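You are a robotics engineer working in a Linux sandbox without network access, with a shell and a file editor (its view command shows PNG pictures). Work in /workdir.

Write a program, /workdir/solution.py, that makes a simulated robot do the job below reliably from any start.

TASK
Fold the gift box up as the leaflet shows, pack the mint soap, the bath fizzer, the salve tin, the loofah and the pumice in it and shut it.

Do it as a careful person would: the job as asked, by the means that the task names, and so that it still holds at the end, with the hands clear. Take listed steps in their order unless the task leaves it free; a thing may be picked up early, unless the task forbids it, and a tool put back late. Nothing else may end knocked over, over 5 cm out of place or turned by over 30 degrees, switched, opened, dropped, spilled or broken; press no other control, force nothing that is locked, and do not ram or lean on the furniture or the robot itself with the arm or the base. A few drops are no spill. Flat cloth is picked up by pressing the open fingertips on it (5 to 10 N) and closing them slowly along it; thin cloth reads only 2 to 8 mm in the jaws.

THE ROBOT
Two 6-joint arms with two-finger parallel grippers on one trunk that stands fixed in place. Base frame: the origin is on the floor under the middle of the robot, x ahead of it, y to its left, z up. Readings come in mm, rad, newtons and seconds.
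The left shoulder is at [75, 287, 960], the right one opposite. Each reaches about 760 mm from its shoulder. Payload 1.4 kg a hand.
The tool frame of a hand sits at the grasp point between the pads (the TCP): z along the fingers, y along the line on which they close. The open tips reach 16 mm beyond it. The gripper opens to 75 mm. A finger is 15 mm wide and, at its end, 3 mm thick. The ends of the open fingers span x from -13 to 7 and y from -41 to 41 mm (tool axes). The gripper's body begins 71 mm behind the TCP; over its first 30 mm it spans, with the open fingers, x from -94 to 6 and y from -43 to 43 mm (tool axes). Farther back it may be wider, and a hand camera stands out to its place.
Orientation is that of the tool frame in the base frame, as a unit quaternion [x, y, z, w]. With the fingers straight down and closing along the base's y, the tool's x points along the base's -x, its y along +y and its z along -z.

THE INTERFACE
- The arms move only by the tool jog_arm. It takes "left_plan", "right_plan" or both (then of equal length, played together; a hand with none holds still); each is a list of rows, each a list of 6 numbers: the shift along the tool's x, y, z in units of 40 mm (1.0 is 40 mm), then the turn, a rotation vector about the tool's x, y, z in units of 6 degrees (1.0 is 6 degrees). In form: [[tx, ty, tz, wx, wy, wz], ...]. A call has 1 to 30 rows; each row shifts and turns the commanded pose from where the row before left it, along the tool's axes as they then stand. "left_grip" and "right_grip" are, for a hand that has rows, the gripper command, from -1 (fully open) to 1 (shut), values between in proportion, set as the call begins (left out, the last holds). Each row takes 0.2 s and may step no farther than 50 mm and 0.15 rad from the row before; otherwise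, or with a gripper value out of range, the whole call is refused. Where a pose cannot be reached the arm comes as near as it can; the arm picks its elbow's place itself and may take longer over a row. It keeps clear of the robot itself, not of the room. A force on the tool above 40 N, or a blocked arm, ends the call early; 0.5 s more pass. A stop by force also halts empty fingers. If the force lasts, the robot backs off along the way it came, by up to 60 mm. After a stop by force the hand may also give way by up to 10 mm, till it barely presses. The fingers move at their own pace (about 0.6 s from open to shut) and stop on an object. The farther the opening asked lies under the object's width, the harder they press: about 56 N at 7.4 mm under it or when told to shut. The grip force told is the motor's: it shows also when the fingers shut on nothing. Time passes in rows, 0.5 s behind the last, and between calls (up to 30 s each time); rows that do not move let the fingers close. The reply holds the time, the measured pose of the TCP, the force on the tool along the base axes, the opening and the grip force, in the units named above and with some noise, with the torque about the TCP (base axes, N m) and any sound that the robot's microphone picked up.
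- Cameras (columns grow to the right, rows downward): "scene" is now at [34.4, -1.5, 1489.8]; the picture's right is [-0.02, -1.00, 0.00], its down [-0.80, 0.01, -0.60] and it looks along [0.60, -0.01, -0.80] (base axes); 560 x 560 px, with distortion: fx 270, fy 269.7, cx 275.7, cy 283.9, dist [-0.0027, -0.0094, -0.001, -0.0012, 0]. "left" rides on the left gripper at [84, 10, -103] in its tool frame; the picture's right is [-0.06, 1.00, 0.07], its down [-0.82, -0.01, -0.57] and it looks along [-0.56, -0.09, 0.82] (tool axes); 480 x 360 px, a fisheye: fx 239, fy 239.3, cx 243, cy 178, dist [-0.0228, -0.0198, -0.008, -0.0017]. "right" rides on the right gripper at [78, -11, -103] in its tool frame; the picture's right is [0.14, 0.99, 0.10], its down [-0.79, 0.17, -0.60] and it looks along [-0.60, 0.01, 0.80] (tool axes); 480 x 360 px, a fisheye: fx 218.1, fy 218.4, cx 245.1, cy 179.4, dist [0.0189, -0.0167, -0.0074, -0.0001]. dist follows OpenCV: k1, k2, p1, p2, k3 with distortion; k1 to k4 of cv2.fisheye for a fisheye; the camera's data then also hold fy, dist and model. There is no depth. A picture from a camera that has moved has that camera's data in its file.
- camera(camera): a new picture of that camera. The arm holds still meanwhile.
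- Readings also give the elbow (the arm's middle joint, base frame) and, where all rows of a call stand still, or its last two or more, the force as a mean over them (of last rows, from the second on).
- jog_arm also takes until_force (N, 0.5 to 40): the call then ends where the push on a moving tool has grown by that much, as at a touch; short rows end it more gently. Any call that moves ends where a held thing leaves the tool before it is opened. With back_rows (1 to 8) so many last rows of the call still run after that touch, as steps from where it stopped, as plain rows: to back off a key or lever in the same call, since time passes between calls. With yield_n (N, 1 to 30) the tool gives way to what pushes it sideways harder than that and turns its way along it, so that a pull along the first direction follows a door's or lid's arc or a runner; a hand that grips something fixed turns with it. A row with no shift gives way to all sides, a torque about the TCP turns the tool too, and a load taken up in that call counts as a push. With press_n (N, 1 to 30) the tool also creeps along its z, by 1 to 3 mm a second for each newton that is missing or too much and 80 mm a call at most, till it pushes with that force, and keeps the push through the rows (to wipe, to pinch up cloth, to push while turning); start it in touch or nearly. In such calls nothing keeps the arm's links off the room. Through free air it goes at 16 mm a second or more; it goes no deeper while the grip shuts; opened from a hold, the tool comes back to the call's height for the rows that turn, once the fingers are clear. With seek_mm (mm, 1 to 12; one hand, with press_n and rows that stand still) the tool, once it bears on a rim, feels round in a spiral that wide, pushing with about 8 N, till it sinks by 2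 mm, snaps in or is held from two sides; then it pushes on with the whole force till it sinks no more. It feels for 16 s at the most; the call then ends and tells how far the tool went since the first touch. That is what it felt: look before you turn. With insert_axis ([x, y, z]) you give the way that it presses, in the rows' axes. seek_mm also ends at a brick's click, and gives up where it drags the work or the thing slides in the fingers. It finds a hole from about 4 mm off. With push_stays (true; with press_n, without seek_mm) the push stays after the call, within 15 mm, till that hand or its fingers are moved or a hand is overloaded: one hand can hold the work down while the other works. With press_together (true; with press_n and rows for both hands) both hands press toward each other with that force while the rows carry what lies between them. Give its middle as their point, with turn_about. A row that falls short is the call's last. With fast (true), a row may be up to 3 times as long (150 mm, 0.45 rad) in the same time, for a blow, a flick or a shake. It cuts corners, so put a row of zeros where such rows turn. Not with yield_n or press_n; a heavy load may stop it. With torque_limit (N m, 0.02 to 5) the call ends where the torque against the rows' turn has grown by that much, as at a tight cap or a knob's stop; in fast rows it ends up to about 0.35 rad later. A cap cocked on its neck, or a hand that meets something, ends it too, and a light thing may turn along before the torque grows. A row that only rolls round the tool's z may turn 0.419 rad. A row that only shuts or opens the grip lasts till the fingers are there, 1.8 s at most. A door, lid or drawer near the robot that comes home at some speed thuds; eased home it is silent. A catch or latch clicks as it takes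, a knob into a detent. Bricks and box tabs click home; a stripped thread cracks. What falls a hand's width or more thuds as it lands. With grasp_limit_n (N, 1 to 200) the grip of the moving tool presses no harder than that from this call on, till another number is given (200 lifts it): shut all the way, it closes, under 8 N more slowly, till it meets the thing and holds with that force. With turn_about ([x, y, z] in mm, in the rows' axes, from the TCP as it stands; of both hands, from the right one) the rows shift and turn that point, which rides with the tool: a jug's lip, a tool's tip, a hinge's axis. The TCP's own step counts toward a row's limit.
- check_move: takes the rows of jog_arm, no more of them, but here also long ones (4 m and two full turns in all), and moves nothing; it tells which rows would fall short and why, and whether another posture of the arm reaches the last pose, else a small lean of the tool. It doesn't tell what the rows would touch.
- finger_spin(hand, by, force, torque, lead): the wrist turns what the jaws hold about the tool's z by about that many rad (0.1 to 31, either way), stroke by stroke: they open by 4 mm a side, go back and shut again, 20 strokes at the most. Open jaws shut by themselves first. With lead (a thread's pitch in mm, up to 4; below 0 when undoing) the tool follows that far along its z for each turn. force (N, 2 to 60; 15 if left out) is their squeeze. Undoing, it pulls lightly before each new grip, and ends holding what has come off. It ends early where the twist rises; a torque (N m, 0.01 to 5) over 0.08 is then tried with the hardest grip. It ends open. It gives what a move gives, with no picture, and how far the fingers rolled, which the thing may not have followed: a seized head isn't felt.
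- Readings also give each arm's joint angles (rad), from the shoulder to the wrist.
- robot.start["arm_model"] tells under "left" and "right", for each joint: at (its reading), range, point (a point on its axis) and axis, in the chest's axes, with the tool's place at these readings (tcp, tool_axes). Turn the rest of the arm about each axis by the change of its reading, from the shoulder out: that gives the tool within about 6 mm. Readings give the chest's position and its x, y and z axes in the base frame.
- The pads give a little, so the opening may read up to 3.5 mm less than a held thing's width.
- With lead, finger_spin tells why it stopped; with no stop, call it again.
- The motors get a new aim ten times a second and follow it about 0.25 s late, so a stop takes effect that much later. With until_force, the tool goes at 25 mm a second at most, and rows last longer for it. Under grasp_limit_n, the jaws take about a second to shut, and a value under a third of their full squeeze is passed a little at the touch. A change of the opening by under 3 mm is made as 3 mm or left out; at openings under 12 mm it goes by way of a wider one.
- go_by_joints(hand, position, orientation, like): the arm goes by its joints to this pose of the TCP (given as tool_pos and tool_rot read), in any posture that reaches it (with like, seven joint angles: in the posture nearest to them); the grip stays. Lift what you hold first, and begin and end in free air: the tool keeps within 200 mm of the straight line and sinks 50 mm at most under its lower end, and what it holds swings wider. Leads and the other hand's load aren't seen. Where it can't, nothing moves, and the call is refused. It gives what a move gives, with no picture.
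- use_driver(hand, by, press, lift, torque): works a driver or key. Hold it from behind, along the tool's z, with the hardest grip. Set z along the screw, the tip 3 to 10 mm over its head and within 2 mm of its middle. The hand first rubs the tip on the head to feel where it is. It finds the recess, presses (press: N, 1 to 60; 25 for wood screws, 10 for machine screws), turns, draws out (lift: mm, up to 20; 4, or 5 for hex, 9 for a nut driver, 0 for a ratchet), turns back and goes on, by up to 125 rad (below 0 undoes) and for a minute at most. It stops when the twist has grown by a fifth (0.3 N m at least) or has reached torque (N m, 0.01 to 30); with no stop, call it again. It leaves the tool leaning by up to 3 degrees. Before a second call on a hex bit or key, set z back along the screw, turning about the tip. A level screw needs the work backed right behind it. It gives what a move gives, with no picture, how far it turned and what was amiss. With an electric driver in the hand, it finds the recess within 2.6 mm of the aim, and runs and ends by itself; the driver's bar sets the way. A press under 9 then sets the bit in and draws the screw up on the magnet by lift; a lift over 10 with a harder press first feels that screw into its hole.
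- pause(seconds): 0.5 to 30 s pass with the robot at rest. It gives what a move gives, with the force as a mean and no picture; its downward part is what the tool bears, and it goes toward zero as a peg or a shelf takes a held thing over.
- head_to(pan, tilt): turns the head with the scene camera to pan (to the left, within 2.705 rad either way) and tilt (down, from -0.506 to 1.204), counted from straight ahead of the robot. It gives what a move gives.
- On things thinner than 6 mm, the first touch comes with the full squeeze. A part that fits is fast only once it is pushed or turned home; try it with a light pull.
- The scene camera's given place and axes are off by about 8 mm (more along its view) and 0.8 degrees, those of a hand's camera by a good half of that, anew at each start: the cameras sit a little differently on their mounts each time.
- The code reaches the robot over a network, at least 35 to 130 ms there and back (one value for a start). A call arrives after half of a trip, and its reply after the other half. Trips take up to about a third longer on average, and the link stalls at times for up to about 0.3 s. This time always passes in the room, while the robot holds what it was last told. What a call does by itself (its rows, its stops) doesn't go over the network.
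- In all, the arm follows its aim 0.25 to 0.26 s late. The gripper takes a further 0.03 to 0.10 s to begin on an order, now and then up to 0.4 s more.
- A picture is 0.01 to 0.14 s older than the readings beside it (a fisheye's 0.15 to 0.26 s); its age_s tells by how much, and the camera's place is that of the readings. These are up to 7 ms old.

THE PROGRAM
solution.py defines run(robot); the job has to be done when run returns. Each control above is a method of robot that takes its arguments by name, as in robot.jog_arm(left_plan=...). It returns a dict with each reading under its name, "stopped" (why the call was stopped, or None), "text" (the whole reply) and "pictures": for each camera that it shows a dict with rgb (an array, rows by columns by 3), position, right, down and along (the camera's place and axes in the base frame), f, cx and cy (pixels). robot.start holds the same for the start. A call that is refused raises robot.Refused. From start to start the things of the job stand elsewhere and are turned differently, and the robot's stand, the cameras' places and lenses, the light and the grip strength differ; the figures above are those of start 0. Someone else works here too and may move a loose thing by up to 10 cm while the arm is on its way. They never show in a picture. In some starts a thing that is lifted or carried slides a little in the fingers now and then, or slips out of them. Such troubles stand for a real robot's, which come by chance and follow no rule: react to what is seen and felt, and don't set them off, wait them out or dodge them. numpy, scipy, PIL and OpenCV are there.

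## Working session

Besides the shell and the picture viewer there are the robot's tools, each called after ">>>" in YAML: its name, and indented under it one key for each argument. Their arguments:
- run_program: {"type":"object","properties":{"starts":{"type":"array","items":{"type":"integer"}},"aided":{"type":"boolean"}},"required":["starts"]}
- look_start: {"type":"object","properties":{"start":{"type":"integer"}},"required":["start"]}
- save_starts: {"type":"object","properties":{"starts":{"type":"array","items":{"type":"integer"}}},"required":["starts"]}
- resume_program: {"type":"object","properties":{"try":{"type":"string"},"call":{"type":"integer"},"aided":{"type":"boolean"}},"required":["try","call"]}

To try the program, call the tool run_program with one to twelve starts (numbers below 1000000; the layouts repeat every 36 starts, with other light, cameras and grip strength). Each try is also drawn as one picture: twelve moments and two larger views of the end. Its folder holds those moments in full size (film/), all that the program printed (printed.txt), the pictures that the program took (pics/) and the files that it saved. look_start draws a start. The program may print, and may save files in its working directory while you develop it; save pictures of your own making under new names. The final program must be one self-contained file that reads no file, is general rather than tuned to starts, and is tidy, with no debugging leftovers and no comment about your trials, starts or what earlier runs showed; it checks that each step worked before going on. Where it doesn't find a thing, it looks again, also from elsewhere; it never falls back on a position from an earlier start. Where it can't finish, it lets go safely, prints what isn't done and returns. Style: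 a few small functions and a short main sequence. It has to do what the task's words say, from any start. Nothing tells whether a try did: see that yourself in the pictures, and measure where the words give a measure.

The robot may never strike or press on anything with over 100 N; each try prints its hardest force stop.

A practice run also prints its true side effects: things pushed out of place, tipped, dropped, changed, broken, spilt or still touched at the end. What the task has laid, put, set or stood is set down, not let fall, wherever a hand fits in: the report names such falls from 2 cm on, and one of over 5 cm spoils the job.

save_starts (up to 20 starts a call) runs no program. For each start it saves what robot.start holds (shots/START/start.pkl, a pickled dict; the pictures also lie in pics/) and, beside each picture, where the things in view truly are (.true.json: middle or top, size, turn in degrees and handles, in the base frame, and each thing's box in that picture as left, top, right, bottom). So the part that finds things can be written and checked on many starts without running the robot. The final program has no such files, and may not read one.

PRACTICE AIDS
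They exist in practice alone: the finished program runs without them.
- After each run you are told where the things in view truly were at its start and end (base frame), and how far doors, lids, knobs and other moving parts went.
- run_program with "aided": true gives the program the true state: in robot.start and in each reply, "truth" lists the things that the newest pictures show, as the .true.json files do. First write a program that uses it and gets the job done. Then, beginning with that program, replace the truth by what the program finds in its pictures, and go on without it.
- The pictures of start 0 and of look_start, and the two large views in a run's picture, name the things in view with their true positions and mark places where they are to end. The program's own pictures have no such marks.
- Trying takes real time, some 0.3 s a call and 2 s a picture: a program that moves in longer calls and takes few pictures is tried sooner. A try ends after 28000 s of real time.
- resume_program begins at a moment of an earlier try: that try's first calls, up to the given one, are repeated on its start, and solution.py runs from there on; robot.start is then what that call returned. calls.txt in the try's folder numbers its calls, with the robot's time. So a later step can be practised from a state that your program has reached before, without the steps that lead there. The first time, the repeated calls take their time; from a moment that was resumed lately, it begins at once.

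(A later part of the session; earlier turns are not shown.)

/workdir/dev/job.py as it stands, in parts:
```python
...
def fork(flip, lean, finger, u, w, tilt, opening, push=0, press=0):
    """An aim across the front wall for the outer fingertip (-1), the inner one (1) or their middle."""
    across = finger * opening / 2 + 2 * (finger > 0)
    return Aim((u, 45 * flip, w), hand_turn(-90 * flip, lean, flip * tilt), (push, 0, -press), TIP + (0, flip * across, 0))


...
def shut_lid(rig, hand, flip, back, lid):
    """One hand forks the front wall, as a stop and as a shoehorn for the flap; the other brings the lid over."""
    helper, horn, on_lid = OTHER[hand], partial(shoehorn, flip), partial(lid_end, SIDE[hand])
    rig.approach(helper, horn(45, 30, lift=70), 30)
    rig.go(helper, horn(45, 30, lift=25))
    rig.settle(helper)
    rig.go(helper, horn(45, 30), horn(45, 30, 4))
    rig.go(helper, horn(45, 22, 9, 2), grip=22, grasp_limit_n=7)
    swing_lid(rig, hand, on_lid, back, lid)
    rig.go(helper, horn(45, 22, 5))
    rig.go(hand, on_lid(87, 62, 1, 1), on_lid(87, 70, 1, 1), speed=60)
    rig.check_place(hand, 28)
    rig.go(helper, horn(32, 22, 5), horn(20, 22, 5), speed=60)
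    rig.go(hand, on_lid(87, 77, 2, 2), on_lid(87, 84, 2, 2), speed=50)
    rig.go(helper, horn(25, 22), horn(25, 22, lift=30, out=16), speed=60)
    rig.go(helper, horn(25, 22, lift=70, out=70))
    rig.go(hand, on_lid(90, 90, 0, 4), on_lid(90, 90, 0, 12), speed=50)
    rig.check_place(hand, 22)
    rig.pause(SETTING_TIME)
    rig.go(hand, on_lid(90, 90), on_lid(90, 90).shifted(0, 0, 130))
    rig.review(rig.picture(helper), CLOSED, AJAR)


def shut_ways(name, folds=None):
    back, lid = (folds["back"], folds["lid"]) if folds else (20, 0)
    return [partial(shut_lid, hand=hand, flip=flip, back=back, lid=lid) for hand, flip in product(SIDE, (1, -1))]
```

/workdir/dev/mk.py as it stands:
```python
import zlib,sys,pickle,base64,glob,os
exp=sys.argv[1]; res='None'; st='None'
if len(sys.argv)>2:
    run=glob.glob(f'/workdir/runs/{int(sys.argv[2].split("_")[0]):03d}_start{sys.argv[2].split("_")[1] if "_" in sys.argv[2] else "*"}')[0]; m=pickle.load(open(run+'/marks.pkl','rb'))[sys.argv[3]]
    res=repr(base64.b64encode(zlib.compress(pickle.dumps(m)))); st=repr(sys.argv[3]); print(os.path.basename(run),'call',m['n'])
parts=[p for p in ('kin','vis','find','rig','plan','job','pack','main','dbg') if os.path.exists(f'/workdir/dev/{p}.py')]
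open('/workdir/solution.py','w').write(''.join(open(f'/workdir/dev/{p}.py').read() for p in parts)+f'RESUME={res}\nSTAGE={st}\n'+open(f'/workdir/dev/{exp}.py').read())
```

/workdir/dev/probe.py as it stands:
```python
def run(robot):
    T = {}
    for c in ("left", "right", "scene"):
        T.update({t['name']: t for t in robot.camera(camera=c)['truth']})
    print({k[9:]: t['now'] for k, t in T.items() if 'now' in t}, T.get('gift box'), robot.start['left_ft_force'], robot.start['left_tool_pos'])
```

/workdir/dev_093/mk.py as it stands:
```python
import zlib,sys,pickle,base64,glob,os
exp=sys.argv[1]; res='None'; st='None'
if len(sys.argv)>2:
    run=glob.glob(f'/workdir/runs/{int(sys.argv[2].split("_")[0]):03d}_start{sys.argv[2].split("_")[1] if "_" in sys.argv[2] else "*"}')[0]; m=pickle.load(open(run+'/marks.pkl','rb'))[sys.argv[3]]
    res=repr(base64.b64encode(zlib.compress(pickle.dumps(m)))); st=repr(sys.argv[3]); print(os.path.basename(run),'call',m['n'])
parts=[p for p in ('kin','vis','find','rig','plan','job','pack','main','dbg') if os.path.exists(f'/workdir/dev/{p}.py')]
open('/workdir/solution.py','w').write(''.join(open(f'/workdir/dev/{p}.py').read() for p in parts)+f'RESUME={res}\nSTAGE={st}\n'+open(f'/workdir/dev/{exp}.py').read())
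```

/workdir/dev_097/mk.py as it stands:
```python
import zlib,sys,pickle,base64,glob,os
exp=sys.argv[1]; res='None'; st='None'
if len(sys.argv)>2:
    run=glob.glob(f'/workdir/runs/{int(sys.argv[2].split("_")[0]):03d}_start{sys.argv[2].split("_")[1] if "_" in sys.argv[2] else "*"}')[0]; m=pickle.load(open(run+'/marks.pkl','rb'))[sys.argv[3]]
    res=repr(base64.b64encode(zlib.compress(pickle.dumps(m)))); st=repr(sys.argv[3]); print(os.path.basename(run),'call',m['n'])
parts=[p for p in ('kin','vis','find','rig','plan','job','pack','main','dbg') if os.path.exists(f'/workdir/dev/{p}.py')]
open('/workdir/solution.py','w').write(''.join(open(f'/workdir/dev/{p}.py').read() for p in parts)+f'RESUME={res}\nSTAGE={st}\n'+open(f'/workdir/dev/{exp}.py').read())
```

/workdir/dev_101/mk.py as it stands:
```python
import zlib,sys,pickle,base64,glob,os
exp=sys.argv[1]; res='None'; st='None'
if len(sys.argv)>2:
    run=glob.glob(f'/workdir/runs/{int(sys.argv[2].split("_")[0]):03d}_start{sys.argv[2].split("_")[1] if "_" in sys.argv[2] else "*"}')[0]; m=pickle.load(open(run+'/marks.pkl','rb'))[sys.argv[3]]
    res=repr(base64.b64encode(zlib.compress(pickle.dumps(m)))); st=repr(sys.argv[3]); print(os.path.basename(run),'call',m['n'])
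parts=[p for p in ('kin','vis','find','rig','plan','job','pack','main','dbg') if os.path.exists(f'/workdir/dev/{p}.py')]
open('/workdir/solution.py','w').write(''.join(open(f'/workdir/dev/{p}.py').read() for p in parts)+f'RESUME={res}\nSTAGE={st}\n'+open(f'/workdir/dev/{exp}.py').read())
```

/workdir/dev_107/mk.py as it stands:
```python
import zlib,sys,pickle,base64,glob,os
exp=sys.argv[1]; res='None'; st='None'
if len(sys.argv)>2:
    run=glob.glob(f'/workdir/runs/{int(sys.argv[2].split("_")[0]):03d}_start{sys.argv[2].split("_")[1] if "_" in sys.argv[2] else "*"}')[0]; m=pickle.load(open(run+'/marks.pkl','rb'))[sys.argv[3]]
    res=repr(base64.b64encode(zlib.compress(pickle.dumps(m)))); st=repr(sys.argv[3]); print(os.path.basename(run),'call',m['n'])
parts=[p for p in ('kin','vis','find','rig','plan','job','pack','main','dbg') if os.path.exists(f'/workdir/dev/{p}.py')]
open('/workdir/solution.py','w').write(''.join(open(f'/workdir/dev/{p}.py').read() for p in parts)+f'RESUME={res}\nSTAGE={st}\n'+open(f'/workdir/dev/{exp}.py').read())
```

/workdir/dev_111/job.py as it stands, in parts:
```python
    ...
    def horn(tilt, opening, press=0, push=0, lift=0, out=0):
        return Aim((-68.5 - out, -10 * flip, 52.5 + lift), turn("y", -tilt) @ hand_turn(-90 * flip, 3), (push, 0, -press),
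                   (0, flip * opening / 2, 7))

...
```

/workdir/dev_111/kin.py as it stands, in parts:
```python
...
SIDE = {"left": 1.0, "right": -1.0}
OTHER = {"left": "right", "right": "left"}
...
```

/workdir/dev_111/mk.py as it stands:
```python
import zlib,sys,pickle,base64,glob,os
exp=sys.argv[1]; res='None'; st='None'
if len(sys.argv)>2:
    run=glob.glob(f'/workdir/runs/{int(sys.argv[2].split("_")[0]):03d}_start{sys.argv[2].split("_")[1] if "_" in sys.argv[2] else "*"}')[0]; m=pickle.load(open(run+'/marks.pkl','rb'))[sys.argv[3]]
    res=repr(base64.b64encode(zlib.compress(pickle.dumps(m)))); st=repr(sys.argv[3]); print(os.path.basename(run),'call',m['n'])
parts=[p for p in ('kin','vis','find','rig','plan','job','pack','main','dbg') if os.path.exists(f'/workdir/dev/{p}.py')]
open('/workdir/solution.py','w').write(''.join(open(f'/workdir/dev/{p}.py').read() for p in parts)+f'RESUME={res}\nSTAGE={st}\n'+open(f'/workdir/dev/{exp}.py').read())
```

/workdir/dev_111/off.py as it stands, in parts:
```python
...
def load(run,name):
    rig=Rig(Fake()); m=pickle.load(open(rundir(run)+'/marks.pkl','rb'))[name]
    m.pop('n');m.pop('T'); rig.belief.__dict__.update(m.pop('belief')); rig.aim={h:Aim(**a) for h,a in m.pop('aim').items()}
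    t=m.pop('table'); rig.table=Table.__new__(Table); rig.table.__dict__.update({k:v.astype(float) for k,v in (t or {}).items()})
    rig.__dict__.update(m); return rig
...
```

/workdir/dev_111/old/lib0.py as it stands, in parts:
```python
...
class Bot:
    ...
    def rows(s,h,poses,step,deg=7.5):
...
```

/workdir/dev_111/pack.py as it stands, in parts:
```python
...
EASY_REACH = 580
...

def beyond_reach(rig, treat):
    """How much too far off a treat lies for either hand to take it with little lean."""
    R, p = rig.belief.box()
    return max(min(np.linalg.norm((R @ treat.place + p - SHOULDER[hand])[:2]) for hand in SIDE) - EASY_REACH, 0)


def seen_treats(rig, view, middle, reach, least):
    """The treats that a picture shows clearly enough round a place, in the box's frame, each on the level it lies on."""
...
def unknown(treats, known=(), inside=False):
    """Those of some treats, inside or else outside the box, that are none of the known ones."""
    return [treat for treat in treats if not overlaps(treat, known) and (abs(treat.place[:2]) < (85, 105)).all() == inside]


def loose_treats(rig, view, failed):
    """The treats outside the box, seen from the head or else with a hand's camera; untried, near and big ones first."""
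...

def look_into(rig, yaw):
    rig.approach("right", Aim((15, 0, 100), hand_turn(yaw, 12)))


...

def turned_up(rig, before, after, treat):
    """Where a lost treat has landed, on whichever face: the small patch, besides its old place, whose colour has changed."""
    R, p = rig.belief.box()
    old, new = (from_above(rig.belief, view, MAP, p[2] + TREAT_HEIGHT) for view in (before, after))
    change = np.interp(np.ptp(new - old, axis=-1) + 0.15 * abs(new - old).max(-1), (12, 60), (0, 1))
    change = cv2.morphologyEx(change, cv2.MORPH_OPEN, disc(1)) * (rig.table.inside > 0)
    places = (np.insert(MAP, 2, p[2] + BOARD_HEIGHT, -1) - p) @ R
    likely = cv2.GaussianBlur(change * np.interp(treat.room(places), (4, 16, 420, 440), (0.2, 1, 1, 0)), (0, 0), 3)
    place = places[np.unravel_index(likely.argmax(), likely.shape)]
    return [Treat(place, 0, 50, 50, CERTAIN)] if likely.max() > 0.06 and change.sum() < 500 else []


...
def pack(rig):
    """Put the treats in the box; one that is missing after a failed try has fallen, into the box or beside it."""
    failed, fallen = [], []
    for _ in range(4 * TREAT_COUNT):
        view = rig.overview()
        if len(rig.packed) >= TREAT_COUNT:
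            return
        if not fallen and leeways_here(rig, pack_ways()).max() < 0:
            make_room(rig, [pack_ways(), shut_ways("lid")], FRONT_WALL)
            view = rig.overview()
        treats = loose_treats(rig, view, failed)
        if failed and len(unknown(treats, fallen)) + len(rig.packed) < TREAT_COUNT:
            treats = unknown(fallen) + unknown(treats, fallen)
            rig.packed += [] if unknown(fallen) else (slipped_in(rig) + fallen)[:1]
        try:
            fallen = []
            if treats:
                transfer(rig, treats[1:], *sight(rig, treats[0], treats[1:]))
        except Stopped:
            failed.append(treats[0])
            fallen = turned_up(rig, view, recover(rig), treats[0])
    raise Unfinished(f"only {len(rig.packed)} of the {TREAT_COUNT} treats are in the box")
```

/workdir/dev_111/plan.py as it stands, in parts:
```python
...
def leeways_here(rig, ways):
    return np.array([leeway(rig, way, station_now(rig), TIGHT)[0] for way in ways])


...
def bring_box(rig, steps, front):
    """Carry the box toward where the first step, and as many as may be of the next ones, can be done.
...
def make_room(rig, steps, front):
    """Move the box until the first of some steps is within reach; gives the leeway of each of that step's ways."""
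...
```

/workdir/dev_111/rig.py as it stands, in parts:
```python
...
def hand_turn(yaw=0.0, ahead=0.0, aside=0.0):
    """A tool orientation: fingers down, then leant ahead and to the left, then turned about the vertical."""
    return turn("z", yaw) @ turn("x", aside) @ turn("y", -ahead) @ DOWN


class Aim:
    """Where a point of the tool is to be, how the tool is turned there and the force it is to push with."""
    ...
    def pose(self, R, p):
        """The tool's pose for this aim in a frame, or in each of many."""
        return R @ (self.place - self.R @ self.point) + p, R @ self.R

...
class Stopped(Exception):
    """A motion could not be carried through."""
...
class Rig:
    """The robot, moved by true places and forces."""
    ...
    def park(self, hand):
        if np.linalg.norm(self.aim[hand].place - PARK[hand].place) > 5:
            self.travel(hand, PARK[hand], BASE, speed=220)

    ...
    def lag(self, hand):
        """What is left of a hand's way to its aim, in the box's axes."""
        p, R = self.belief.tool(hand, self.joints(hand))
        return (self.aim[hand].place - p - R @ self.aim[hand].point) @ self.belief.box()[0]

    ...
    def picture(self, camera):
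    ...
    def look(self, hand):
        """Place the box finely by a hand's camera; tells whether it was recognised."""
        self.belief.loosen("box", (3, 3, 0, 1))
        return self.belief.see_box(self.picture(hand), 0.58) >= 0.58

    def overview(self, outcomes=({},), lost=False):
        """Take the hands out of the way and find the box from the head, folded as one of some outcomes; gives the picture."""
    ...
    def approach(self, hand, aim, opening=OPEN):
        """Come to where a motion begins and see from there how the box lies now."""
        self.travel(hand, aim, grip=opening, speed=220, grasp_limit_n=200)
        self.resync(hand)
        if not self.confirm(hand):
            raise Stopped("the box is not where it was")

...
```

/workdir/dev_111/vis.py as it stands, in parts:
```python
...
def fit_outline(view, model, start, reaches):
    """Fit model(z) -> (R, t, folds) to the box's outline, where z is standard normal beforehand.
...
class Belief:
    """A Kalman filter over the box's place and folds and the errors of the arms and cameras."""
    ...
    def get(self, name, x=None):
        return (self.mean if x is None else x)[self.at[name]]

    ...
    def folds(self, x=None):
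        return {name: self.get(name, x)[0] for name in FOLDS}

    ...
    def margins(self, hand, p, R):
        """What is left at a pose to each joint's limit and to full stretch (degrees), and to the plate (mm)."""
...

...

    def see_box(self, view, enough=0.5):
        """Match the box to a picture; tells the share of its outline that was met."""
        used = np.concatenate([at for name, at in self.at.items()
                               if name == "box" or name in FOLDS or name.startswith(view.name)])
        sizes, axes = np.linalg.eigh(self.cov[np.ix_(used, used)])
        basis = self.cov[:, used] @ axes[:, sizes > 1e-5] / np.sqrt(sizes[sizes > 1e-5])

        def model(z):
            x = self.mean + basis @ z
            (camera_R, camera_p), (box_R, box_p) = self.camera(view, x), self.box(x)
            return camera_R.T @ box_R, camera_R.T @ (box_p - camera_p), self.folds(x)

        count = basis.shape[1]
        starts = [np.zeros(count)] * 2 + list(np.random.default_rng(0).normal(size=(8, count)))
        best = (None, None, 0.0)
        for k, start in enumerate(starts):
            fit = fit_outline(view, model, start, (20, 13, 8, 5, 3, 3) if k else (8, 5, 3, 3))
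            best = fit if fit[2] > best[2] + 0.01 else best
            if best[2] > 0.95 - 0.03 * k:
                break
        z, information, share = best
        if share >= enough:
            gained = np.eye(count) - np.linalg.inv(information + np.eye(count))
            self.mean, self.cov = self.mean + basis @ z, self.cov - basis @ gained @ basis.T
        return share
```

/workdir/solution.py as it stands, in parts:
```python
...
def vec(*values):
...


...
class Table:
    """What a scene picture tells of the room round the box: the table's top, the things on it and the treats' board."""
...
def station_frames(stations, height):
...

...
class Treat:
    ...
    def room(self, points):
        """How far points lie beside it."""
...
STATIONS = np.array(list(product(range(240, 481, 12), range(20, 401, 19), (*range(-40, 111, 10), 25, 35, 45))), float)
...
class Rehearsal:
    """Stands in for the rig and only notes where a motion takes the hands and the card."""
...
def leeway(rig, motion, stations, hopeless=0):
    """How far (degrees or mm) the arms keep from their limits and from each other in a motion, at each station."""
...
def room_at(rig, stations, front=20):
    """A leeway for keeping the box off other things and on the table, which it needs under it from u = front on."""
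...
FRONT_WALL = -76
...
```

```bash
cd /workdir && dev/L 2
```

```text
##### 117_start500011 <r#5:48> 
box [358 348 743 14]  ls=18 ls=30 ls=65 ls=88 rs=17/21 rs=29/32 rs=65
158 bend L rs > ls=87 rs=88  [336 381 35]
193 tuck L rbe 25 > rs=89 rbe=90/98 ERR [3 -7 -1 1]  lbe=93 [336 381 -30] lfe=89 [324 362 100] rfe=89
321 tip L front > front=18  [264 210 20] [360 267 30]
377 roll R 33 !400 ~~ 414 click, click > front=89 top=94/81 inner=86/99 ERR [10 -2 0 0]  lw=20 lw=37 lw=64
479 carry ll [324 286 10] >  lw=93
519 carry lr [300 286 70] >  rw=23 rw=32 rw=65 rw=92 flap=25
630 scoop L flap !! 643 L OOR the arm can't take that pose from this posture; > flap=67  flap=72
670 tip L back > back=23 == pack 688 t=993 
689 carry ll [336 248 90] > ls=92 lbe=88/100 
END there is no room to work on the box 
##### 117_start71 
box [456 199 744 -6]  ls=18 ls=28 ls=64 ls=88 rs=18/22 rs=66 rs=88
156 tuck L lfe 35 > lfe=90 rs=84/88  [396 172 20]
196 tuck R rfe 75 > rs=88 rfe=88  lbe=94 [288 210 -20] rbe=89 [408 210 0]
300 tip L front > front=21 
318 roll R 20 ~~ 351 click, click > front=90 top=81 inner=98 rfe=90 
361 carry ll [288 286 -20] >  rw=20 lw=23 lw=36 rw=33 rw=64 rw=93
493 carry ll [264 248 0] > rbe=89/93  lw=65 lw=93 flap=24
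570 carry lr [336 115 70] >  flap=66 flap=71
626 tip L back > back=22/27 ERR [-6 -14 0 1] == pack 644 t=956 
645 carry ll [348 96 80] > back=22 ls=92 lbe=89/101 ERR [1 9 0 -1] pumi mint loof salv bath 
825 shut L <r#136:53> 
RECOVER the box is not where it w 
835 shut L 
RECOVER something is in the way <s#139:53> top=89/81 inner=90/99 back=33/40 lid=42/34 
867 shut L !884 <r#141:56> > back=88 lid=95/90 flap=85 lw=90 == end 898 t=1327 
```

```bash
cd /workdir && dev/T 117_71 825-898 | cut -c1-150; cat dev/W | head -30; dev/W 117_71:136 117_71:138 117_71:140 117_71:139
```

```text
826 r -69,-10,122 d -3,1,-1 F -3,3,0 w30  [-4 -2 1] -0.3
831 r -97,-8,211 d -1,2,-4 F 1,0,-1 w50  
832 r -580,-31,197 d 0,3,1 F 3,4,-3 w50  
836 r -68,-10,122 d -4,4,-3 F -1,1,2 w30  
840 r -68,-10,78 d 0,2,2 F -1,1,2 w30  [-20 -1 0] 0.2
841 r -68,-10,78 d 0,1,-1 F -1,1,0 w30  
842 r -68,-10,78 d 1,-2,0 F 1,0,0 w30  
843 r -68,-10,78 d 0,-1,-1 F 0,-1,-1 w30  
844 r -68,-10,52 d 5,-3,15 F -2,2,10 w30  
845 r -68,-10,52 d 2,-2,8 F -3,1,13 w22 inner=96 top=83 
846 l 301,0,147 d 2,2,1 F -2,5,-1 w0  
848 l 301,0,42 d 2,-1,2 F 2,-1,1 w0  
849 l 175,0,168 d -8,1,0 F 2,0,-1 w0 lid=8 
850 l 52,0,173 d -3,-1,1 F 1,0,0 w0 lid=10 
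851 l -16,0,132 d 0,-1,3 F 1,0,4 w0 lid=43 
852 r -68,-10,52 d 3,-2,9 F -2,1,7 w23  
853 l -34,0,101 d 11,-1,18 F 9,4,13 w0 lid=62 flap=57 
854 r -68,-10,52 d 1,-4,-1 F -3,1,4 w22 inner=93 top=86 back=83 lid=66 flap=121 [-21 -3 0] 0.2
855 l -43,0,72 d 12,-2,34 F 10,4,25 w0 flap=119 [-22 -3 0] 0.2
856 r -84,-10,82 d -8,0,-14 F -1,-2,-2 w22 back=85 lid=74 flap=122 [-37 -4 0] -0.8
857 r -138,-10,122 d -1,-2,-3 F 2,-2,0 w22 lid=78 flap=89 [-35 -3 0] -0.8
858 l -47,0,52 d 2,-1,25 F 7,5,26 w0  
860 l -33,7,149 d -3,4,0 F 1,0,-1 w20 inner=90 top=89 back=78 lid=59 flap=72 [-30 4 0] -0.8
862 r -155,-8,219 d 2,-2,-5 F -1,0,-2 w42  
863 l 423,178,197 d 0,1,0 F -5,3,-2 w20  [-22 14 0] 5.2
864 r -596,-36,197 d 2,-1,0 F 0,-1,1 w42 back=33 lid=42 
868 r -68,-10,122 d -2,-1,1 F -3,3,1 w30  [-4 -1 0] 0.4
872 r -68,-10,78 d 2,-1,2 F 0,-1,2 w30  
873 r -68,-10,78 d 1,0,1 F -1,0,0 w30  
874 r -68,-10,52 d -1,2,-3 F 0,-2,4 w30  
875 r -68,-10,52 d -1,2,-6 F 0,-1,6 w25  
876 l 219,0,260 d 4,2,-1 F -3,4,-2 w0  
878 l 219,0,155 d 2,1,2 F 0,-1,1 w0  
879 l 94,0,168 d -10,3,2 F 1,-2,0 w0 lid=46 
880 l 8,0,154 d -4,2,2 F 1,0,0 w0 lid=57 
881 l -16,0,132 d -3,1,5 F 0,-4,3 w0 lw=90 rw=90 lid=61 
882 r -68,-10,52 d -1,2,-4 F 1,-2,3 w25  
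883 l -34,0,101 d 1,0,3 F 2,3,2 w0 lid=72 
885 r -68,-10,52 d -4,1,-6 F -1,2,2 w22 flap=92 [-7 -2 0] 0.4
885 r -68,-10,52 d -4,1,-6 F -1,2,2 w22  
886 l -43,0,72 d -1,-1,7 F 2,1,7 w0 lid=82 flap=101 [-9 -3 0] 0.4
887 r -84,-10,82 d -1,-1,-1 F 0,0,-1 w22 back=87 lid=85 flap=92 [-16 -2 0] -1.6
888 r -138,-10,122 d -1,0,-1 F 3,-3,0 w22  
889 l -48,0,52 d 4,3,-2 F 1,0,11 w0 lid=95 flap=85 
891 l -48,0,182 d -2,0,-5 F 0,1,-2 w0  
894 l 453,124,197 d -3,-1,0 F -4,3,-2 w0  
895 r -579,-4,197 d 2,0,0 F 3,2,-1 w22  
#!/usr/bin/env python3
exec(open('/workdir/dev/ev.py').read().split("if __name__")[0])
ims=[]
for a in sys.argv[1:]:
    r,i=a.split(':'); e=logs(r)[int(i)]; B=Belief(); B.mean=e.get('after',e['before'][0]); im=overlay(B,view_of(e),0)
    ims.append(cv2.resize(im[130:400,80:440],(480,360)) if im.shape[0]==560 else im)
mont(ims,3 if len(ims)!=4 else 2,'/tmp/a.png',1,sys.argv[1:])
```

View /tmp/a.png

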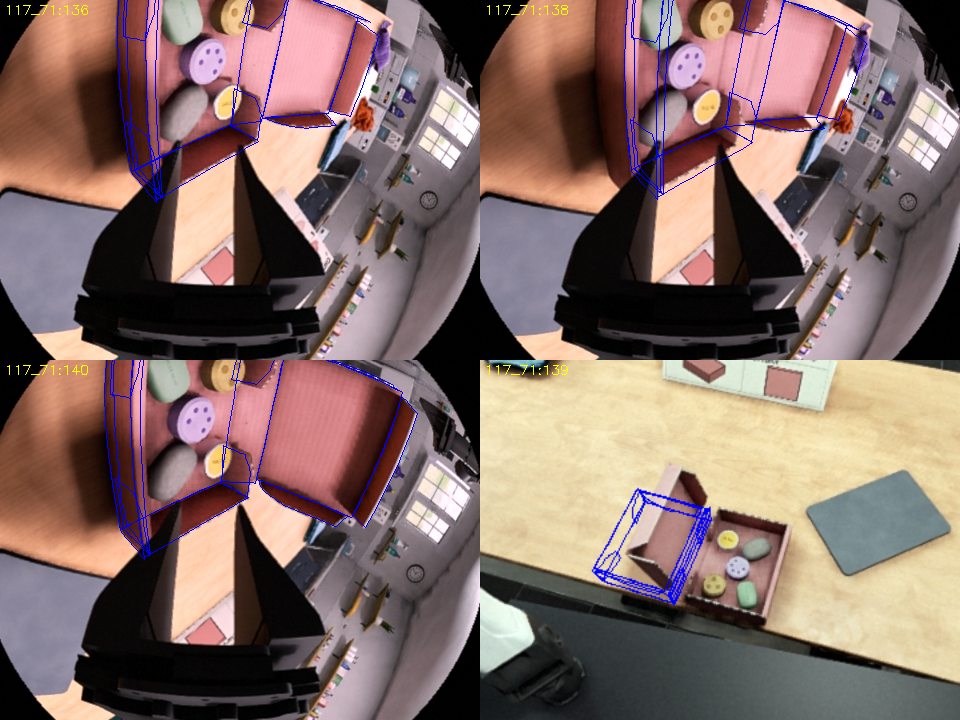

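```bash
cd /workdir
cat > /tmp/z.py <<'E'
import pickle,glob,sys,numpy as np
D=sorted(sum((glob.glob(f'/workdir/runs/{a}_*') for a in sys.argv[1:]),[])); rows=[]; fork=[]
for d in D:
    try: T=pickle.load(open(d+'/trace.pkl','rb')); L=pickle.load(open(d+'/log.pkl','rb'))
    except Exception: continue
    n=d.split('/')[-1].replace('start','')
    for a,b in zip(T,T[1:]):
        if 'horn(45, 22, 9, 2)' in b['at'][1]: fork.append(f"{n}:{(a['pos']-a['aim'])[2]:.0f},{(b['pos']-b['aim'])[0]:.0f}/{(b['pos']-b['aim'])[2]:.0f},w{b['w']:.0f}")
    for i,e in enumerate(L):
        if 'after' in e and e['name']!='scene' and 'look' in e['where']:
            m,C=e['fits'][-1]; x=e['after']-m; z2=x@np.linalg.pinv(C,1e-9,hermitian=True)@x
            rows.append((z2,e['shares'][-1],f'{n}:{i}',[w for w in e['where'] if w not in('look','confirm','approach')][-1]))
print(*fork)
Z=np.array([r[:2] for r in rows]); print(len(Z),np.percentile(Z[:,0],(50,90,97,99)).round(1))
for r in sorted(rows,key=lambda r:r[1]-0.008*r[0]):
    if r[0]>0 and r[1]-0.008*r[0]<0.56: print(f'{r[0]:.0f} {r[1]:.2f}',r[2],r[3],end=' | ')
print(); print('shut',*[f'{r[0]:.0f}/{100*r[1]:.0f}' for r in rows if r[3]=='shut_lid'])
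E
python3 /tmp/z.py 104 105 106 108 109 117
```

```text
106_36:-1,-2/-5,w24 106_37:-3,-1/-6,w25 106_39:-1,-2/-4,w24 106_53:-2,-2/-5,w24 106_58:-3,-1/-6,w26 108_38:-2,-1/-5,w25 108_57:-2,-0/-5,w25 108_64:-1,-1/-6,w25 108_72:-2,-1/-4,w24 108_75:-1,-2/-4,w25 109_113:-2,-2/-6,w24 109_42:-1,0/-5,w23 109_44:-3,-1/-6,w22 109_45:-0,-2/-3,w24 109_46:-0,-1/-3,w24 109_47:-1,-1/-4,w25 117_71:15,2/8,w22 117_71:-3,-1/-6,w25
926 [ 1.1  3.2  6.2 11.9]
42 0.62 117_71:138 shut_lid | 25 0.69 117_500011:35 hold_down | 
shut 1/89 2/77 2/79 2/96 2/88 1/90 1/91 2/76 2/75 1/88 0/96 1/76 2/84 1/95 1/90 2/76 0/53 42/62 2/68
```

```bash
cd /workdir && python3 - <<'E'
def sub(f,a,b):
    s=open(f).read(); assert s.count(a)==1,(f,a); open(f,'w').write(s.replace(a,b))
sub('dev/vis.py','''    def see_box(self, view, enough=0.5):
        """Match the box to a picture; tells the share of its outline that was met."""''','''    def see_box(self, view, enough=0.5, wariness=0):
        """Match the box to a picture; tells the share of its outline that was met, less some for an unlikely match."""''')
sub('dev/vis.py','''            fit = fit_outline(view, model, start, (20, 13, 8, 5, 3, 3) if k else (8, 5, 3, 3))
            best = fit if fit[2] > best[2] + 0.01 else best
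''','''            z, information, share = fit_outline(view, model, start, (20, 13, 8, 5, 3, 3) if k else (8, 5, 3, 3))
            share -= wariness * max(z @ z - 8, 0)
            best = (z, information, share) if share > best[2] + 0.01 else best
''')
sub('dev/rig.py','self.picture(hand), 0.58) >= 0.58','self.picture(hand), 0.58, wariness=0.008) >= 0.58')
sub('dev/job.py','''grip=22, grasp_limit_n=7)
''','''grip=22, grasp_limit_n=7)
    if not -1 < rig.lag(helper)[2] < 13:
        raise Stopped("the fingers are not astride the front wall")
''')
E
cat > /tmp/room.py <<'E'
import pickle,glob,sys
exec(''.join(open(f'/workdir/dev/{p}.py').read() for p in ('kin','vis','find','rig','plan','job','pack','main')))
def rig_of(run,mark='pack'):
    d=glob.glob(f'/workdir/runs/{run.split("_")[0]}_start{run.split("_")[1]}')[0]; m=pickle.load(open(d+'/marks.pkl','rb'))[mark]
    r=Rig.__new__(Rig); r.belief=Belief(); r.belief.__dict__.update(m['belief']); r.table=Table.__new__(Table); r.table.__dict__.update({k:v.astype(float) for k,v in m['table'].items()}); r.packed=[]; return r
def worst(r,way,st):
    R,p=station_frames(st[None],r.belief.get('box')[2]); o={}
    for i,s in enumerate(Rehearsal(way,r.belief.folds()).scenes):
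        for h,a in s.items():
            m=r.belief.margins(h,*a.pose(R,p))[0]; o[h]=min(o.get(h,(99,)),(int(m.min()),int(m.argmin()),i))
    return o
if __name__=='__main__':
    r=rig_of('117_500011'); room=room_at(r,STATIONS,FRONT_WALL); W=shut_ways('lid')
    lee=np.array([leeway(r,w,STATIONS,-30) for w in W]); sc=np.minimum(room,lee.max(0))-99*(room<=0)
    for k in np.argsort(-sc)[:5]: print(STATIONS[k],round(room[k],1),lee[:,k].round())
    print(r.belief.get('left joints').round(1),r.belief.get('right joints').round(1))
    for st in ((336,248,90),(360,248,80),(336,229,90),(336,210,90)):
        st=vec(*st); print(st,room_at(r,st[None],FRONT_WALL).round(),[worst(r,w,st) for w in W[:2]])
E
OMP_NUM_THREADS=1 python3 /tmp/room.py; cp dev/probe.py solution.py; sed -i "s/'left_ft_force'/'right_ft_force'/;s/'left_tool_pos'/'right_tool_pos'/" solution.py; sed -n 805,814p runs/115_start71/calls.txt | tr '\n' ';'
```

```text
[336. 248.  90.] 20.0 [  17.   -1. -314. -314.]
[348. 248.  90.] 20.0 [  17.   -2. -317. -317.]
[360. 248.  90.] 20.0 [  16.   -3. -320. -320.]
[336. 267.  90.] 20.0 [  15.    1. -329. -329.]
[384. 229.  90.] 14.0 [  15.   -8. -311. -311.]
[-0.9  0.4  0.6  3.2 -0.6 -0.5] [-0.1 -0.7  0.1  2.2  0.7 -3.8]
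[336. 248.  90.] [20.] [{'right': (27, 12, 22), 'left': (17, 9, 6)}, {'right': (0, 5, 27), 'left': (17, 9, 6)}]
[360. 248.  80.] [16.] [{'right': (31, 12, 22), 'left': (4, 9, 6)}, {'right': (11, 5, 27), 'left': (4, 9, 6)}]
[336. 229.  90.] [14.] [{'right': (35, 12, 22), 'left': (20, 9, 6)}, {'right': (-2, 5, 27), 'left': (20, 9, 6)}]
[336. 210.  90.] [5.] [{'right': (42, 12, 22), 'left': (23, 9, 6)}, {'right': (-4, 5, 27), 'left': (23, 9, 6)}]
805 1200.4 s camera;806 1202.3 s jog_arm;807 1203.1 s jog_arm;808 1203.9 s jog_arm;809 1204.7 s jog_arm;810 1205.4 s jog_arm;811 1206.6 s jog_arm;812 1207.9 s jog_arm;813 1210.0 s jog_arm;814 1210.8 s go_by_joints;
```

>>> resume_program:
  try: "115_start71"
  call: 814
  aided: true

```text
start 71: the program ran to its end; ended at 1211 s after 3 calls; force stops 0; side effects: gb roll is still touched; picture: runs/118_start71/film.png
truly, at the start (base frame, mm): gift box middle [457.0, 195.0, 745.0], turned -96.0 degrees; mint soap middle [388.0, -117.0, 761.0], turned 48.0 degrees; gift box inside top [459.0, 195.0, 746.0], turned -96.0 degrees; bath fizzer middle [488.0, -57.0, 763.0], turned 31.0 degrees; salve tin middle [522.0, -164.0, 762.0], turned -7.0 degrees; loofah middle [435.0, -183.0, 763.0]; pumice middle [554.0, -221.0, 763.0], turned 26.0 degrees; treats board middle [496.0, -167.0, 748.0], turned 35.0 degrees; gift box right front ear middle [342.0, 86.0, 745.0], turned to -0.0 degrees (shut 90.0, open 0.0); gift box inner wall middle [302.0, 212.0, 745.0], turned to -0.0 degrees (shut 90.0, open 0.0); gift box wall top middle [329.0, 209.0, 745.0], turned to -0.0 degrees (shut 90.0, open 0.0); gift box front wall middle [356.0, 206.0, 745.0], turned to -0.0 degrees (shut 90.0, open 0.0);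 gift box right side middle [444.0, 75.0, 745.0], turned to 0.0 degrees (shut 90.0, open 0.0); gift box left front ear middle [368.0, 327.0, 745.0], turned to -0.0 degrees (shut 90.0, open 0.0); gift box left side middle [470.0, 316.0, 745.0], turned to 0.0 degrees (shut 90.0, open 0.0); gift box right back ear middle [544.0, 64.0, 745.0], turned to 0.0 degrees (shut 90.0, open 0.0)
truly, at the end (base frame, mm): gift box middle [352.0, 108.0, 745.0], turned -11.0 degrees; mint soap middle [295.0, 88.0, 756.0], turned 18.0 degrees; gift box inside top [352.0, 110.0, 746.0], turned -11.0 degrees; bath fizzer middle [399.0, 136.0, 757.0], turned 111.0 degrees; salve tin middle [339.0, 135.0, 757.0], turned -125.0 degrees; loofah middle [288.0, 161.0, 758.0]; pumice middle [389.0, 79.0, 758.0], turned 121.0 degrees; gift box wall top middle [338.0, 37.0, 794.0], turned to 83.4 degrees (shut 90.0, open 0.0); gift box inner wall middle [338.0, 41.0, 770.0], turned to 95.7 degrees (shut 90.0, open 0.0); gift box front wall middle [337.0, 34.0, 769.0], turned to 90.3 degrees (shut 90.0, open 0.0); gift box lid flap middle [402.0, 359.0, 832.0], turned to 70.9 degrees (shut 90.0, open 0.0); gift box left front ear middle [272.0, 50.0, 769.0], turned to 89.8 degrees (shut 90.0, open 0.0); gift box right side middle [446.0, 90.0, 769.0], turned to 90.6 degrees (shut 90.0, open 0.0); gift box left side middle [258.0, 127.0, 769.0], turned to 91.2 degrees (shut 90.0, open 0.0); gift box right back ear middle [434.0, 167.0, 769.0], turned to 88.7 degrees (shut 90.0, open 0.0); gift box left back ear middle [299.0, 194.0, 769.0], turned to 88.4 degrees (shut 90.0, open 0.0)
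truly, parts that move: gift box right front ear turns from 90 (shut) to 0 (open) degrees: -0 at the start, -27.8 to 152 on the way, 89.8 at the end; gift box inner wall turns from 90 (shut) to 0 (open) degrees: -0 at the start, -0 to 108.9 on the way, 95.7 at the end; gift box wall top turns from 90 (shut) to 0 (open) degrees: -0 at the start, -0 to 97.3 on the way, 83.4 at the end; gift box front wall turns from 90 (shut) to 0 (open) degrees: -0 at the start, -0 to 90.5 on the way, 90.3 at the end; gift box right side turns from 90 (shut) to 0 (open) degrees: 0 at the start, 0 to 147.8 on the way, 90.6 at the end; gift box left front ear turns from 90 (shut) to 0 (open) degrees: -0 at the start, -28.8 to 152.8 on the way, 89.8 at the end; gift box left side turns from 90 (shut) to 0 (open) degrees: 0 at the start, 0 to 148.5 on the way, 91.2 at the end; gift box right back ear turns from 90 (shut) to 0 (open) degrees: 0 at the start, -27.8 to 157.9 on the way, 88.7 at the end
{'wall top': 83.4, 'inner wall': 95.7, 'front wall': 90.3, 'right front ear': 89.8, 'lid flap': 70.9, 'left front ear': 89.8, 'right side': 90.6, 'left side': 91.2, 'right back ear': 88.7, 'left back ear': 88.4} {'name': 'gift box', 'centre': [352.0, 108.0, 745.0], 'size': [193.0, 153.0, 3.0], 'yaw': -11.0, 'tilt': 0, 'foot_top_z': [743.0, 746.0]} [0.7, -1.5, 9.6] [349.2, 54.0, 808.8]
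```

```bash
cd /workdir && dev/M 118_71 -2 0; python3 dev/final.py | tail -1
```

```text
1942 lines; longest 142
```

View /tmp/a.png

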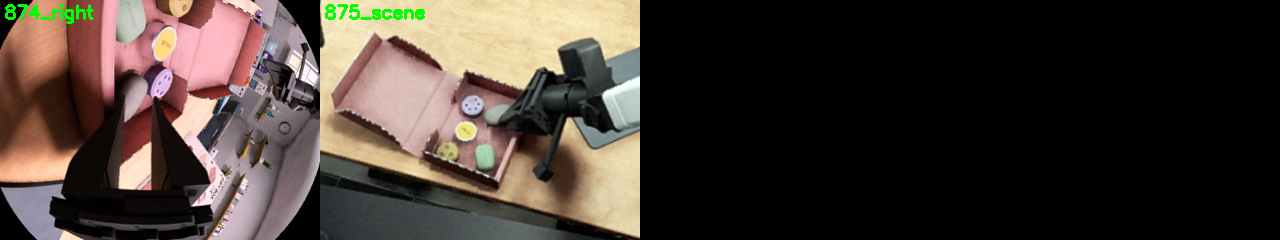

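```bash
cd /workdir && python3 - <<'E'
def sub(f,a,b):
    s=open(f).read(); assert s.count(a)==1,(f,a); open(f,'w').write(s.replace(a,b))
f='dev/pack.py'
sub(f,'''def beyond_reach(rig, treat):
    """How much too far off a treat lies for either hand to take it with little lean."""''','''def beyond_reach(rig, treat, hands=SIDE):
    """How much too far off a treat lies for any of some hands to take it with little lean."""''')
sub(f,'SHOULDER[hand])[:2]) for hand in SIDE) - EASY_REACH','SHOULDER[hand])[:2]) for hand in hands) - EASY_REACH')
s=open(f).read(); i=s.index('def look_into'); j=s.index('def turned_up')
open(f,'w').write(s[:i]+'''def look_into(rig, hand, yaw):
    rig.park(OTHER[hand])
    rig.approach(hand, Aim((15, 0, 100), hand_turn(yaw, 12)))
    return rig.picture(hand)


def pack_ways(hands=("right",)):
    return [partial(look_into, hand=hand, yaw=yaw) for hand, yaw in product(hands, (-30, 0, 30, 60, -90))]


def bring_near(rig, treat):
    """Carry the box nearer if it is out of reach of the hands that can take a treat; tells whether it was moved."""
    ways = pack_ways(["right"] if beyond_reach(rig, treat, ["left"]) else SIDE)
    return leeways_here(rig, ways).max() < 0 and bring_box(rig, [ways, shut_ways("lid")], FRONT_WALL)


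def slipped_in(rig):
    """The treats that lie in the box without having been set down there."""
    ways = pack_ways(("right", "left"))
    view = ways[leeways_here(rig, ways).argmax()](rig)
    return unknown(seen_treats(rig, view, np.zeros(3), 80, 0.66), rig.packed, inside=True)


'''+s[j:])
sub(f,'''        if not fallen and leeways_here(rig, pack_ways()).max() < 0:
            make_room(rig, [pack_ways(), shut_ways("lid")], FRONT_WALL)
            view = rig.overview()
        treats = loose_treats(rig, view, failed)
''','''        treats = loose_treats(rig, view, failed)
        if treats and not fallen and bring_near(rig, treats[0]):
            view = rig.overview()
            treats = loose_treats(rig, view, failed)
''')
E
python3 dev/mk.py e1 117_500011 pack
```

```text
117_start500011 call 688
```

>>> resume_program:
  try: "117_start500011"
  call: 688
  aided: true

```text
start 500011: the program ran to its end; ended at 1343 s after 242 calls; force stops 0; side effects: none; picture: runs/119_start500011/film.png
truly, at the start (base frame, mm): gift box middle [358.0, 343.0, 747.0], turned -76.0 degrees; mint soap middle [372.0, 74.0, 764.0], turned 19.0 degrees; gift box inside top [359.0, 344.0, 748.0], turned -76.0 degrees; bath fizzer middle [480.0, 27.0, 765.0], turned -118.0 degrees; salve tin middle [456.0, 83.0, 764.0], turned 66.0 degrees; loofah middle [397.0, 4.0, 766.0]; pumice middle [442.0, -61.0, 765.0], turned 137.0 degrees; gift box right front ear middle [287.0, 202.0, 747.0], turned to -0.0 degrees (shut 90.0, open 0.0); gift box right side middle [386.0, 226.0, 747.0], turned to 0.0 degrees (shut 90.0, open 0.0); gift box front wall middle [259.0, 320.0, 747.0], turned to -0.0 degrees (shut 90.0, open 0.0); gift box wall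 top middle [232.0, 313.0, 747.0], turned to -0.0 degrees (shut 90.0, open 0.0); gift box inner wall middle [206.0, 307.0, 747.0], turned to -0.0 degrees (shut 90.0, open 0.0); gift box right back ear middle [484.0, 249.0, 747.0], turned to 0.0 degrees (shut 90.0, open 0.0); gift box back wall middle [456.0, 367.0, 747.0], turned to -0.0 degrees (shut 90.0, open 0.0); gift box left front ear middle [230.0, 437.0, 747.0], turned to -0.0 degrees (shut 90.0, open 0.0); gift box left side middle [329.0, 461.0, 747.0], turned to 0.0 degrees (shut 90.0, open 0.0)
truly, at the end (base frame, mm): gift box middle [326.0, 215.0, 747.0], turned -7.0 degrees; mint soap middle [263.0, 186.0, 758.0], turned 25.0 degrees; gift box inside top [326.0, 217.0, 748.0], turned -7.0 degrees; bath fizzer middle [377.0, 255.0, 759.0], turned 102.0 degrees; salve tin middle [321.0, 207.0, 758.0], turned 45.0 degrees; loofah middle [368.0, 180.0, 760.0]; pumice middle [284.0, 259.0, 759.0], turned 65.0 degrees; gift box lid flap middle [358.0, 469.0, 834.0], turned to 71.7 degrees (shut 90.0, open 0.0); gift box left lid wing middle [258.0, 411.0, 808.0], turned to 92.4 degrees (shut 90.0, open 0.0); gift box lid middle [349.0, 403.0, 789.0], turned to -1.1 degrees (shut 90.0, open 0.0); gift box right lid wing middle [440.0, 389.0, 808.0], turned to 92.1 degrees (shut 90.0, open 0.0); gift box left back ear middle [267.0, 298.0, 770.0], turned to 87.5 degrees (shut 90.0, open 0.0); gift box back wall middle [338.0, 314.0, 756.0], turned to 21.3 degrees (shut 90.0, open 0.0); gift box right back ear middle [403.0, 280.0, 771.0], turned to 88.6 degrees (shut 90.0, open 0.0); gift box left side middle [231.0, 227.0, 771.0], turned to 91.6 degrees (shut 90.0, open 0.0); gift box right side middle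 [421.0, 203.0, 771.0], turned to 90.2 degrees (shut 90.0, open 0.0)
truly, parts that move: gift box right front ear turns from 90 (shut) to 0 (open) degrees: -0 at the start, -30.2 to 155.6 on the way, 89.6 at the end; gift box right side turns from 90 (shut) to 0 (open) degrees: 0 at the start, 0 to 148.7 on the way, 90.2 at the end; gift box front wall turns from 90 (shut) to 0 (open) degrees: -0 at the start, -1.3 to 90.6 on the way, 89.5 at the end; gift box wall top turns from 90 (shut) to 0 (open) degrees: -0 at the start, -0.2 to 98 on the way, 94.8 at the end; gift box inner wall turns from 90 (shut) to 0 (open) degrees: -0 at the start, -0 to 108.1 on the way, 84.3 at the end; gift box right back ear turns from 90 (shut) to 0 (open) degrees: 0 at the start, -30.7 to 158.4 on the way, 88.6 at the end; gift box back wall turns from 90 (shut) to 0 (open) degrees: -0 at the start, -1.4 to 54.6 on the way, 21.3 at the end; gift box left front ear turns from 90 (shut) to 0 (open) degrees: -0 at the start, -27.8 to 155.7 on the way, 89.6 at the end
```

```bash
cd /workdir && dev/L 1 v; python3 dev/mk.py e1 117_71 835
```

```text
##### 119_start500011 
== mark pack 689 t=994 
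690 carry ll [336 248 90] > front=89 top=94/81 inner=86/99 back=21 flap=72 ls=92 lfe=90 lbe=88/100 lw=92 rs=91 rfe=90 rbe=89/96 rw=92 
716 take L [-176 -27 9] 58x38 y109 s1.02 lean0 mint [0 6 8] y108 put [-29 52] [-3 3 -5] y119 
746 take L [-310 -95 9] 58x38 y49 s0.78 lean20 pumi [-2 6 9] y46 put [35 48] [3 -5 -4] y162 
775 take L [-245 -54 9] 51x51 y89 s1.06 lean0 loof [-1 8 10] y89 put [-25 -44] [-6 -2 -3] y89 
804 take L [-216 -148 9] 47x47 y89 s1.02 lean0 bath [-7 19 9] y151 put [39 -44] [2 -2 -4] y18 
837 take L [-167 -111 9] 44x44 y89 s1.03 lean0 salv [-1 5 8] y155 put [-9 4] [-1 1 -5] y141 
860 shut L 
RECOVER the fingers are not astri 
878 shut L 
RECOVER the fingers are not astri 
896 carry lr [336 248 90] > 
913 shut L 
RECOVER the fingers are not astri 
END budget 
117_start71 call 835
```

>>> resume_program:
  try: "117_start71"
  call: 835
  aided: true

```text
start 71: the program ran to its end; ended at 1278 s after 32 calls; force stops 0; side effects: none; picture: runs/120_start71/film.png
truly, at the start (base frame, mm): gift box middle [457.0, 195.0, 745.0], turned -96.0 degrees; mint soap middle [388.0, -117.0, 761.0], turned 48.0 degrees; gift box inside top [459.0, 195.0, 746.0], turned -96.0 degrees; bath fizzer middle [488.0, -57.0, 763.0], turned 31.0 degrees; salve tin middle [522.0, -164.0, 762.0], turned -7.0 degrees; loofah middle [435.0, -183.0, 763.0]; pumice middle [554.0, -221.0, 763.0], turned 26.0 degrees; treats board middle [496.0, -167.0, 748.0], turned 35.0 degrees; gift box right front ear middle [342.0, 86.0, 745.0], turned to -0.0 degrees (shut 90.0, open 0.0); gift box inner wall middle [302.0, 212.0, 745.0], turned to -0.0 degrees (shut 90.0, open 0.0); gift box wall top middle [329.0, 209.0, 745.0], turned to -0.0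 degrees (shut 90.0, open 0.0); gift box front wall middle [356.0, 206.0, 745.0], turned to -0.0 degrees (shut 90.0, open 0.0); gift box right side middle [444.0, 75.0, 745.0], turned to 0.0 degrees (shut 90.0, open 0.0); gift box left front ear middle [368.0, 327.0, 745.0], turned to -0.0 degrees (shut 90.0, open 0.0); gift box left side middle [470.0, 316.0, 745.0], turned to 0.0 degrees (shut 90.0, open 0.0); gift box right back ear middle [544.0, 64.0, 745.0], turned to 0.0 degrees (shut 90.0, open 0.0)
truly, at the end (base frame, mm): gift box middle [347.0, 82.0, 745.0], turned -11.0 degrees; mint soap middle [289.0, 64.0, 756.0], turned 16.0 degrees; gift box inside top [347.0, 83.0, 746.0], turned -11.0 degrees; bath fizzer middle [341.0, 88.0, 757.0], turned 22.0 degrees; salve tin middle [398.0, 113.0, 757.0], turned 72.0 degrees; loofah middle [301.0, 126.0, 758.0]; pumice middle [386.0, 55.0, 758.0], turned 121.0 degrees; treats board middle [496.0, -167.0, 748.0], turned 35.0 degrees; gift box back wall middle [362.0, 158.0, 769.0], turned to 87.5 degrees (shut 90.0, open 0.0)
truly, parts that move: gift box right front ear turns from 90 (shut) to 0 (open) degrees: -0 at the start, -29.1 to 153.3 on the way, 89.6 at the end; gift box inner wall turns from 90 (shut) to 0 (open) degrees: -0 at the start, -0 to 109.1 on the way, 97.2 at the end; gift box wall top turns from 90 (shut) to 0 (open) degrees: -0 at the start, -0 to 97.3 on the way, 81.9 at the end; gift box front wall turns from 90 (shut) to 0 (open) degrees: -0 at the start, -0 to 90.5 on the way, 89.5 at the end; gift box right side turns from 90 (shut) to 0 (open) degrees: 0 at the start, 0 to 148.5 on the way, 90.4 at the end; gift box left front ear turns from 90 (shut) to 0 (open) degrees: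 -0 at the start, -26.3 to 158 on the way, 89.6 at the end; gift box left side turns from 90 (shut) to 0 (open) degrees: 0 at the start, 0 to 147.2 on the way, 91.5 at the end; gift box right back ear turns from 90 (shut) to 0 (open) degrees: 0 at the start, -29.6 to 156.6 on the way, 88 at the end
```

```bash
cd /workdir && dev/L 1 v; python3 dev/final.py | tail -1
```

```text
##### 120_start71 
836 shut L !! 853 row 3 (R hand): the held thing L the tool; the commande <r#1:54> > front=90 top=82 inner=97 back=88 lid=94/90 flap=85 ls=92 lfe=90 lbe=89/101 lw=93 rs=90 rfe=90 rbe=88/94 rw=93 
== mark end 867 t=1278 
1951 lines; longest 142
```

```bash
cd /workdir; dev/T 119_500011 860-930 | grep -E "68,-10,52|69,-10,5|,122" | cut -c1-120; dev/T 120_71 836-848 | grep -E ",-10,5"; python3 - <<'E'
import pickle
L=pickle.load(open('/workdir/runs/119_start500011/log.pkl','rb'))
I=[i for i,e in enumerate(L) if 'shut_lid' in e['where']]; print([(i,L[i]['shares']) for i in I])
import os; os.system('dev/W '+' '.join(f'119_500011:{i}' for i in I))
E
```

```text
861 r -68,-10,122 d -6,-2,-1 F -5,5,1 w30  [-3 0 1] -1.0
871 r -68,-10,52 d 9,-3,25 F -1,0,8 w30  
872 r -68,-10,52 d 7,-1,17 F -2,1,12 w23  
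879 r -69,-10,122 d -3,1,1 F -4,4,1 w30  [-3 1 2] -0.8
889 r -68,-10,52 d 11,-4,25 F 0,0,7 w30  
890 r -68,-10,52 d 8,-3,17 F -2,1,12 w23  
914 r -68,-10,122 d -3,-4,2 F -4,3,1 w30  [-3 1 2] -1.1
924 r -69,-10,52 d 10,-4,25 F 1,0,8 w30  
925 r -69,-10,52 d 7,-3,16 F -1,1,11 w20  
843 r -68,-10,52 d -1,1,-4 F -1,1,6 w30  
844 r -68,-10,52 d -2,2,-6 F 0,1,5 w25  
[(29, [np.float64(0.7660818713450293)]), (31, [np.float64(0.7668711656441718)]), (36, [np.float64(0.7697368421052632)])]
```

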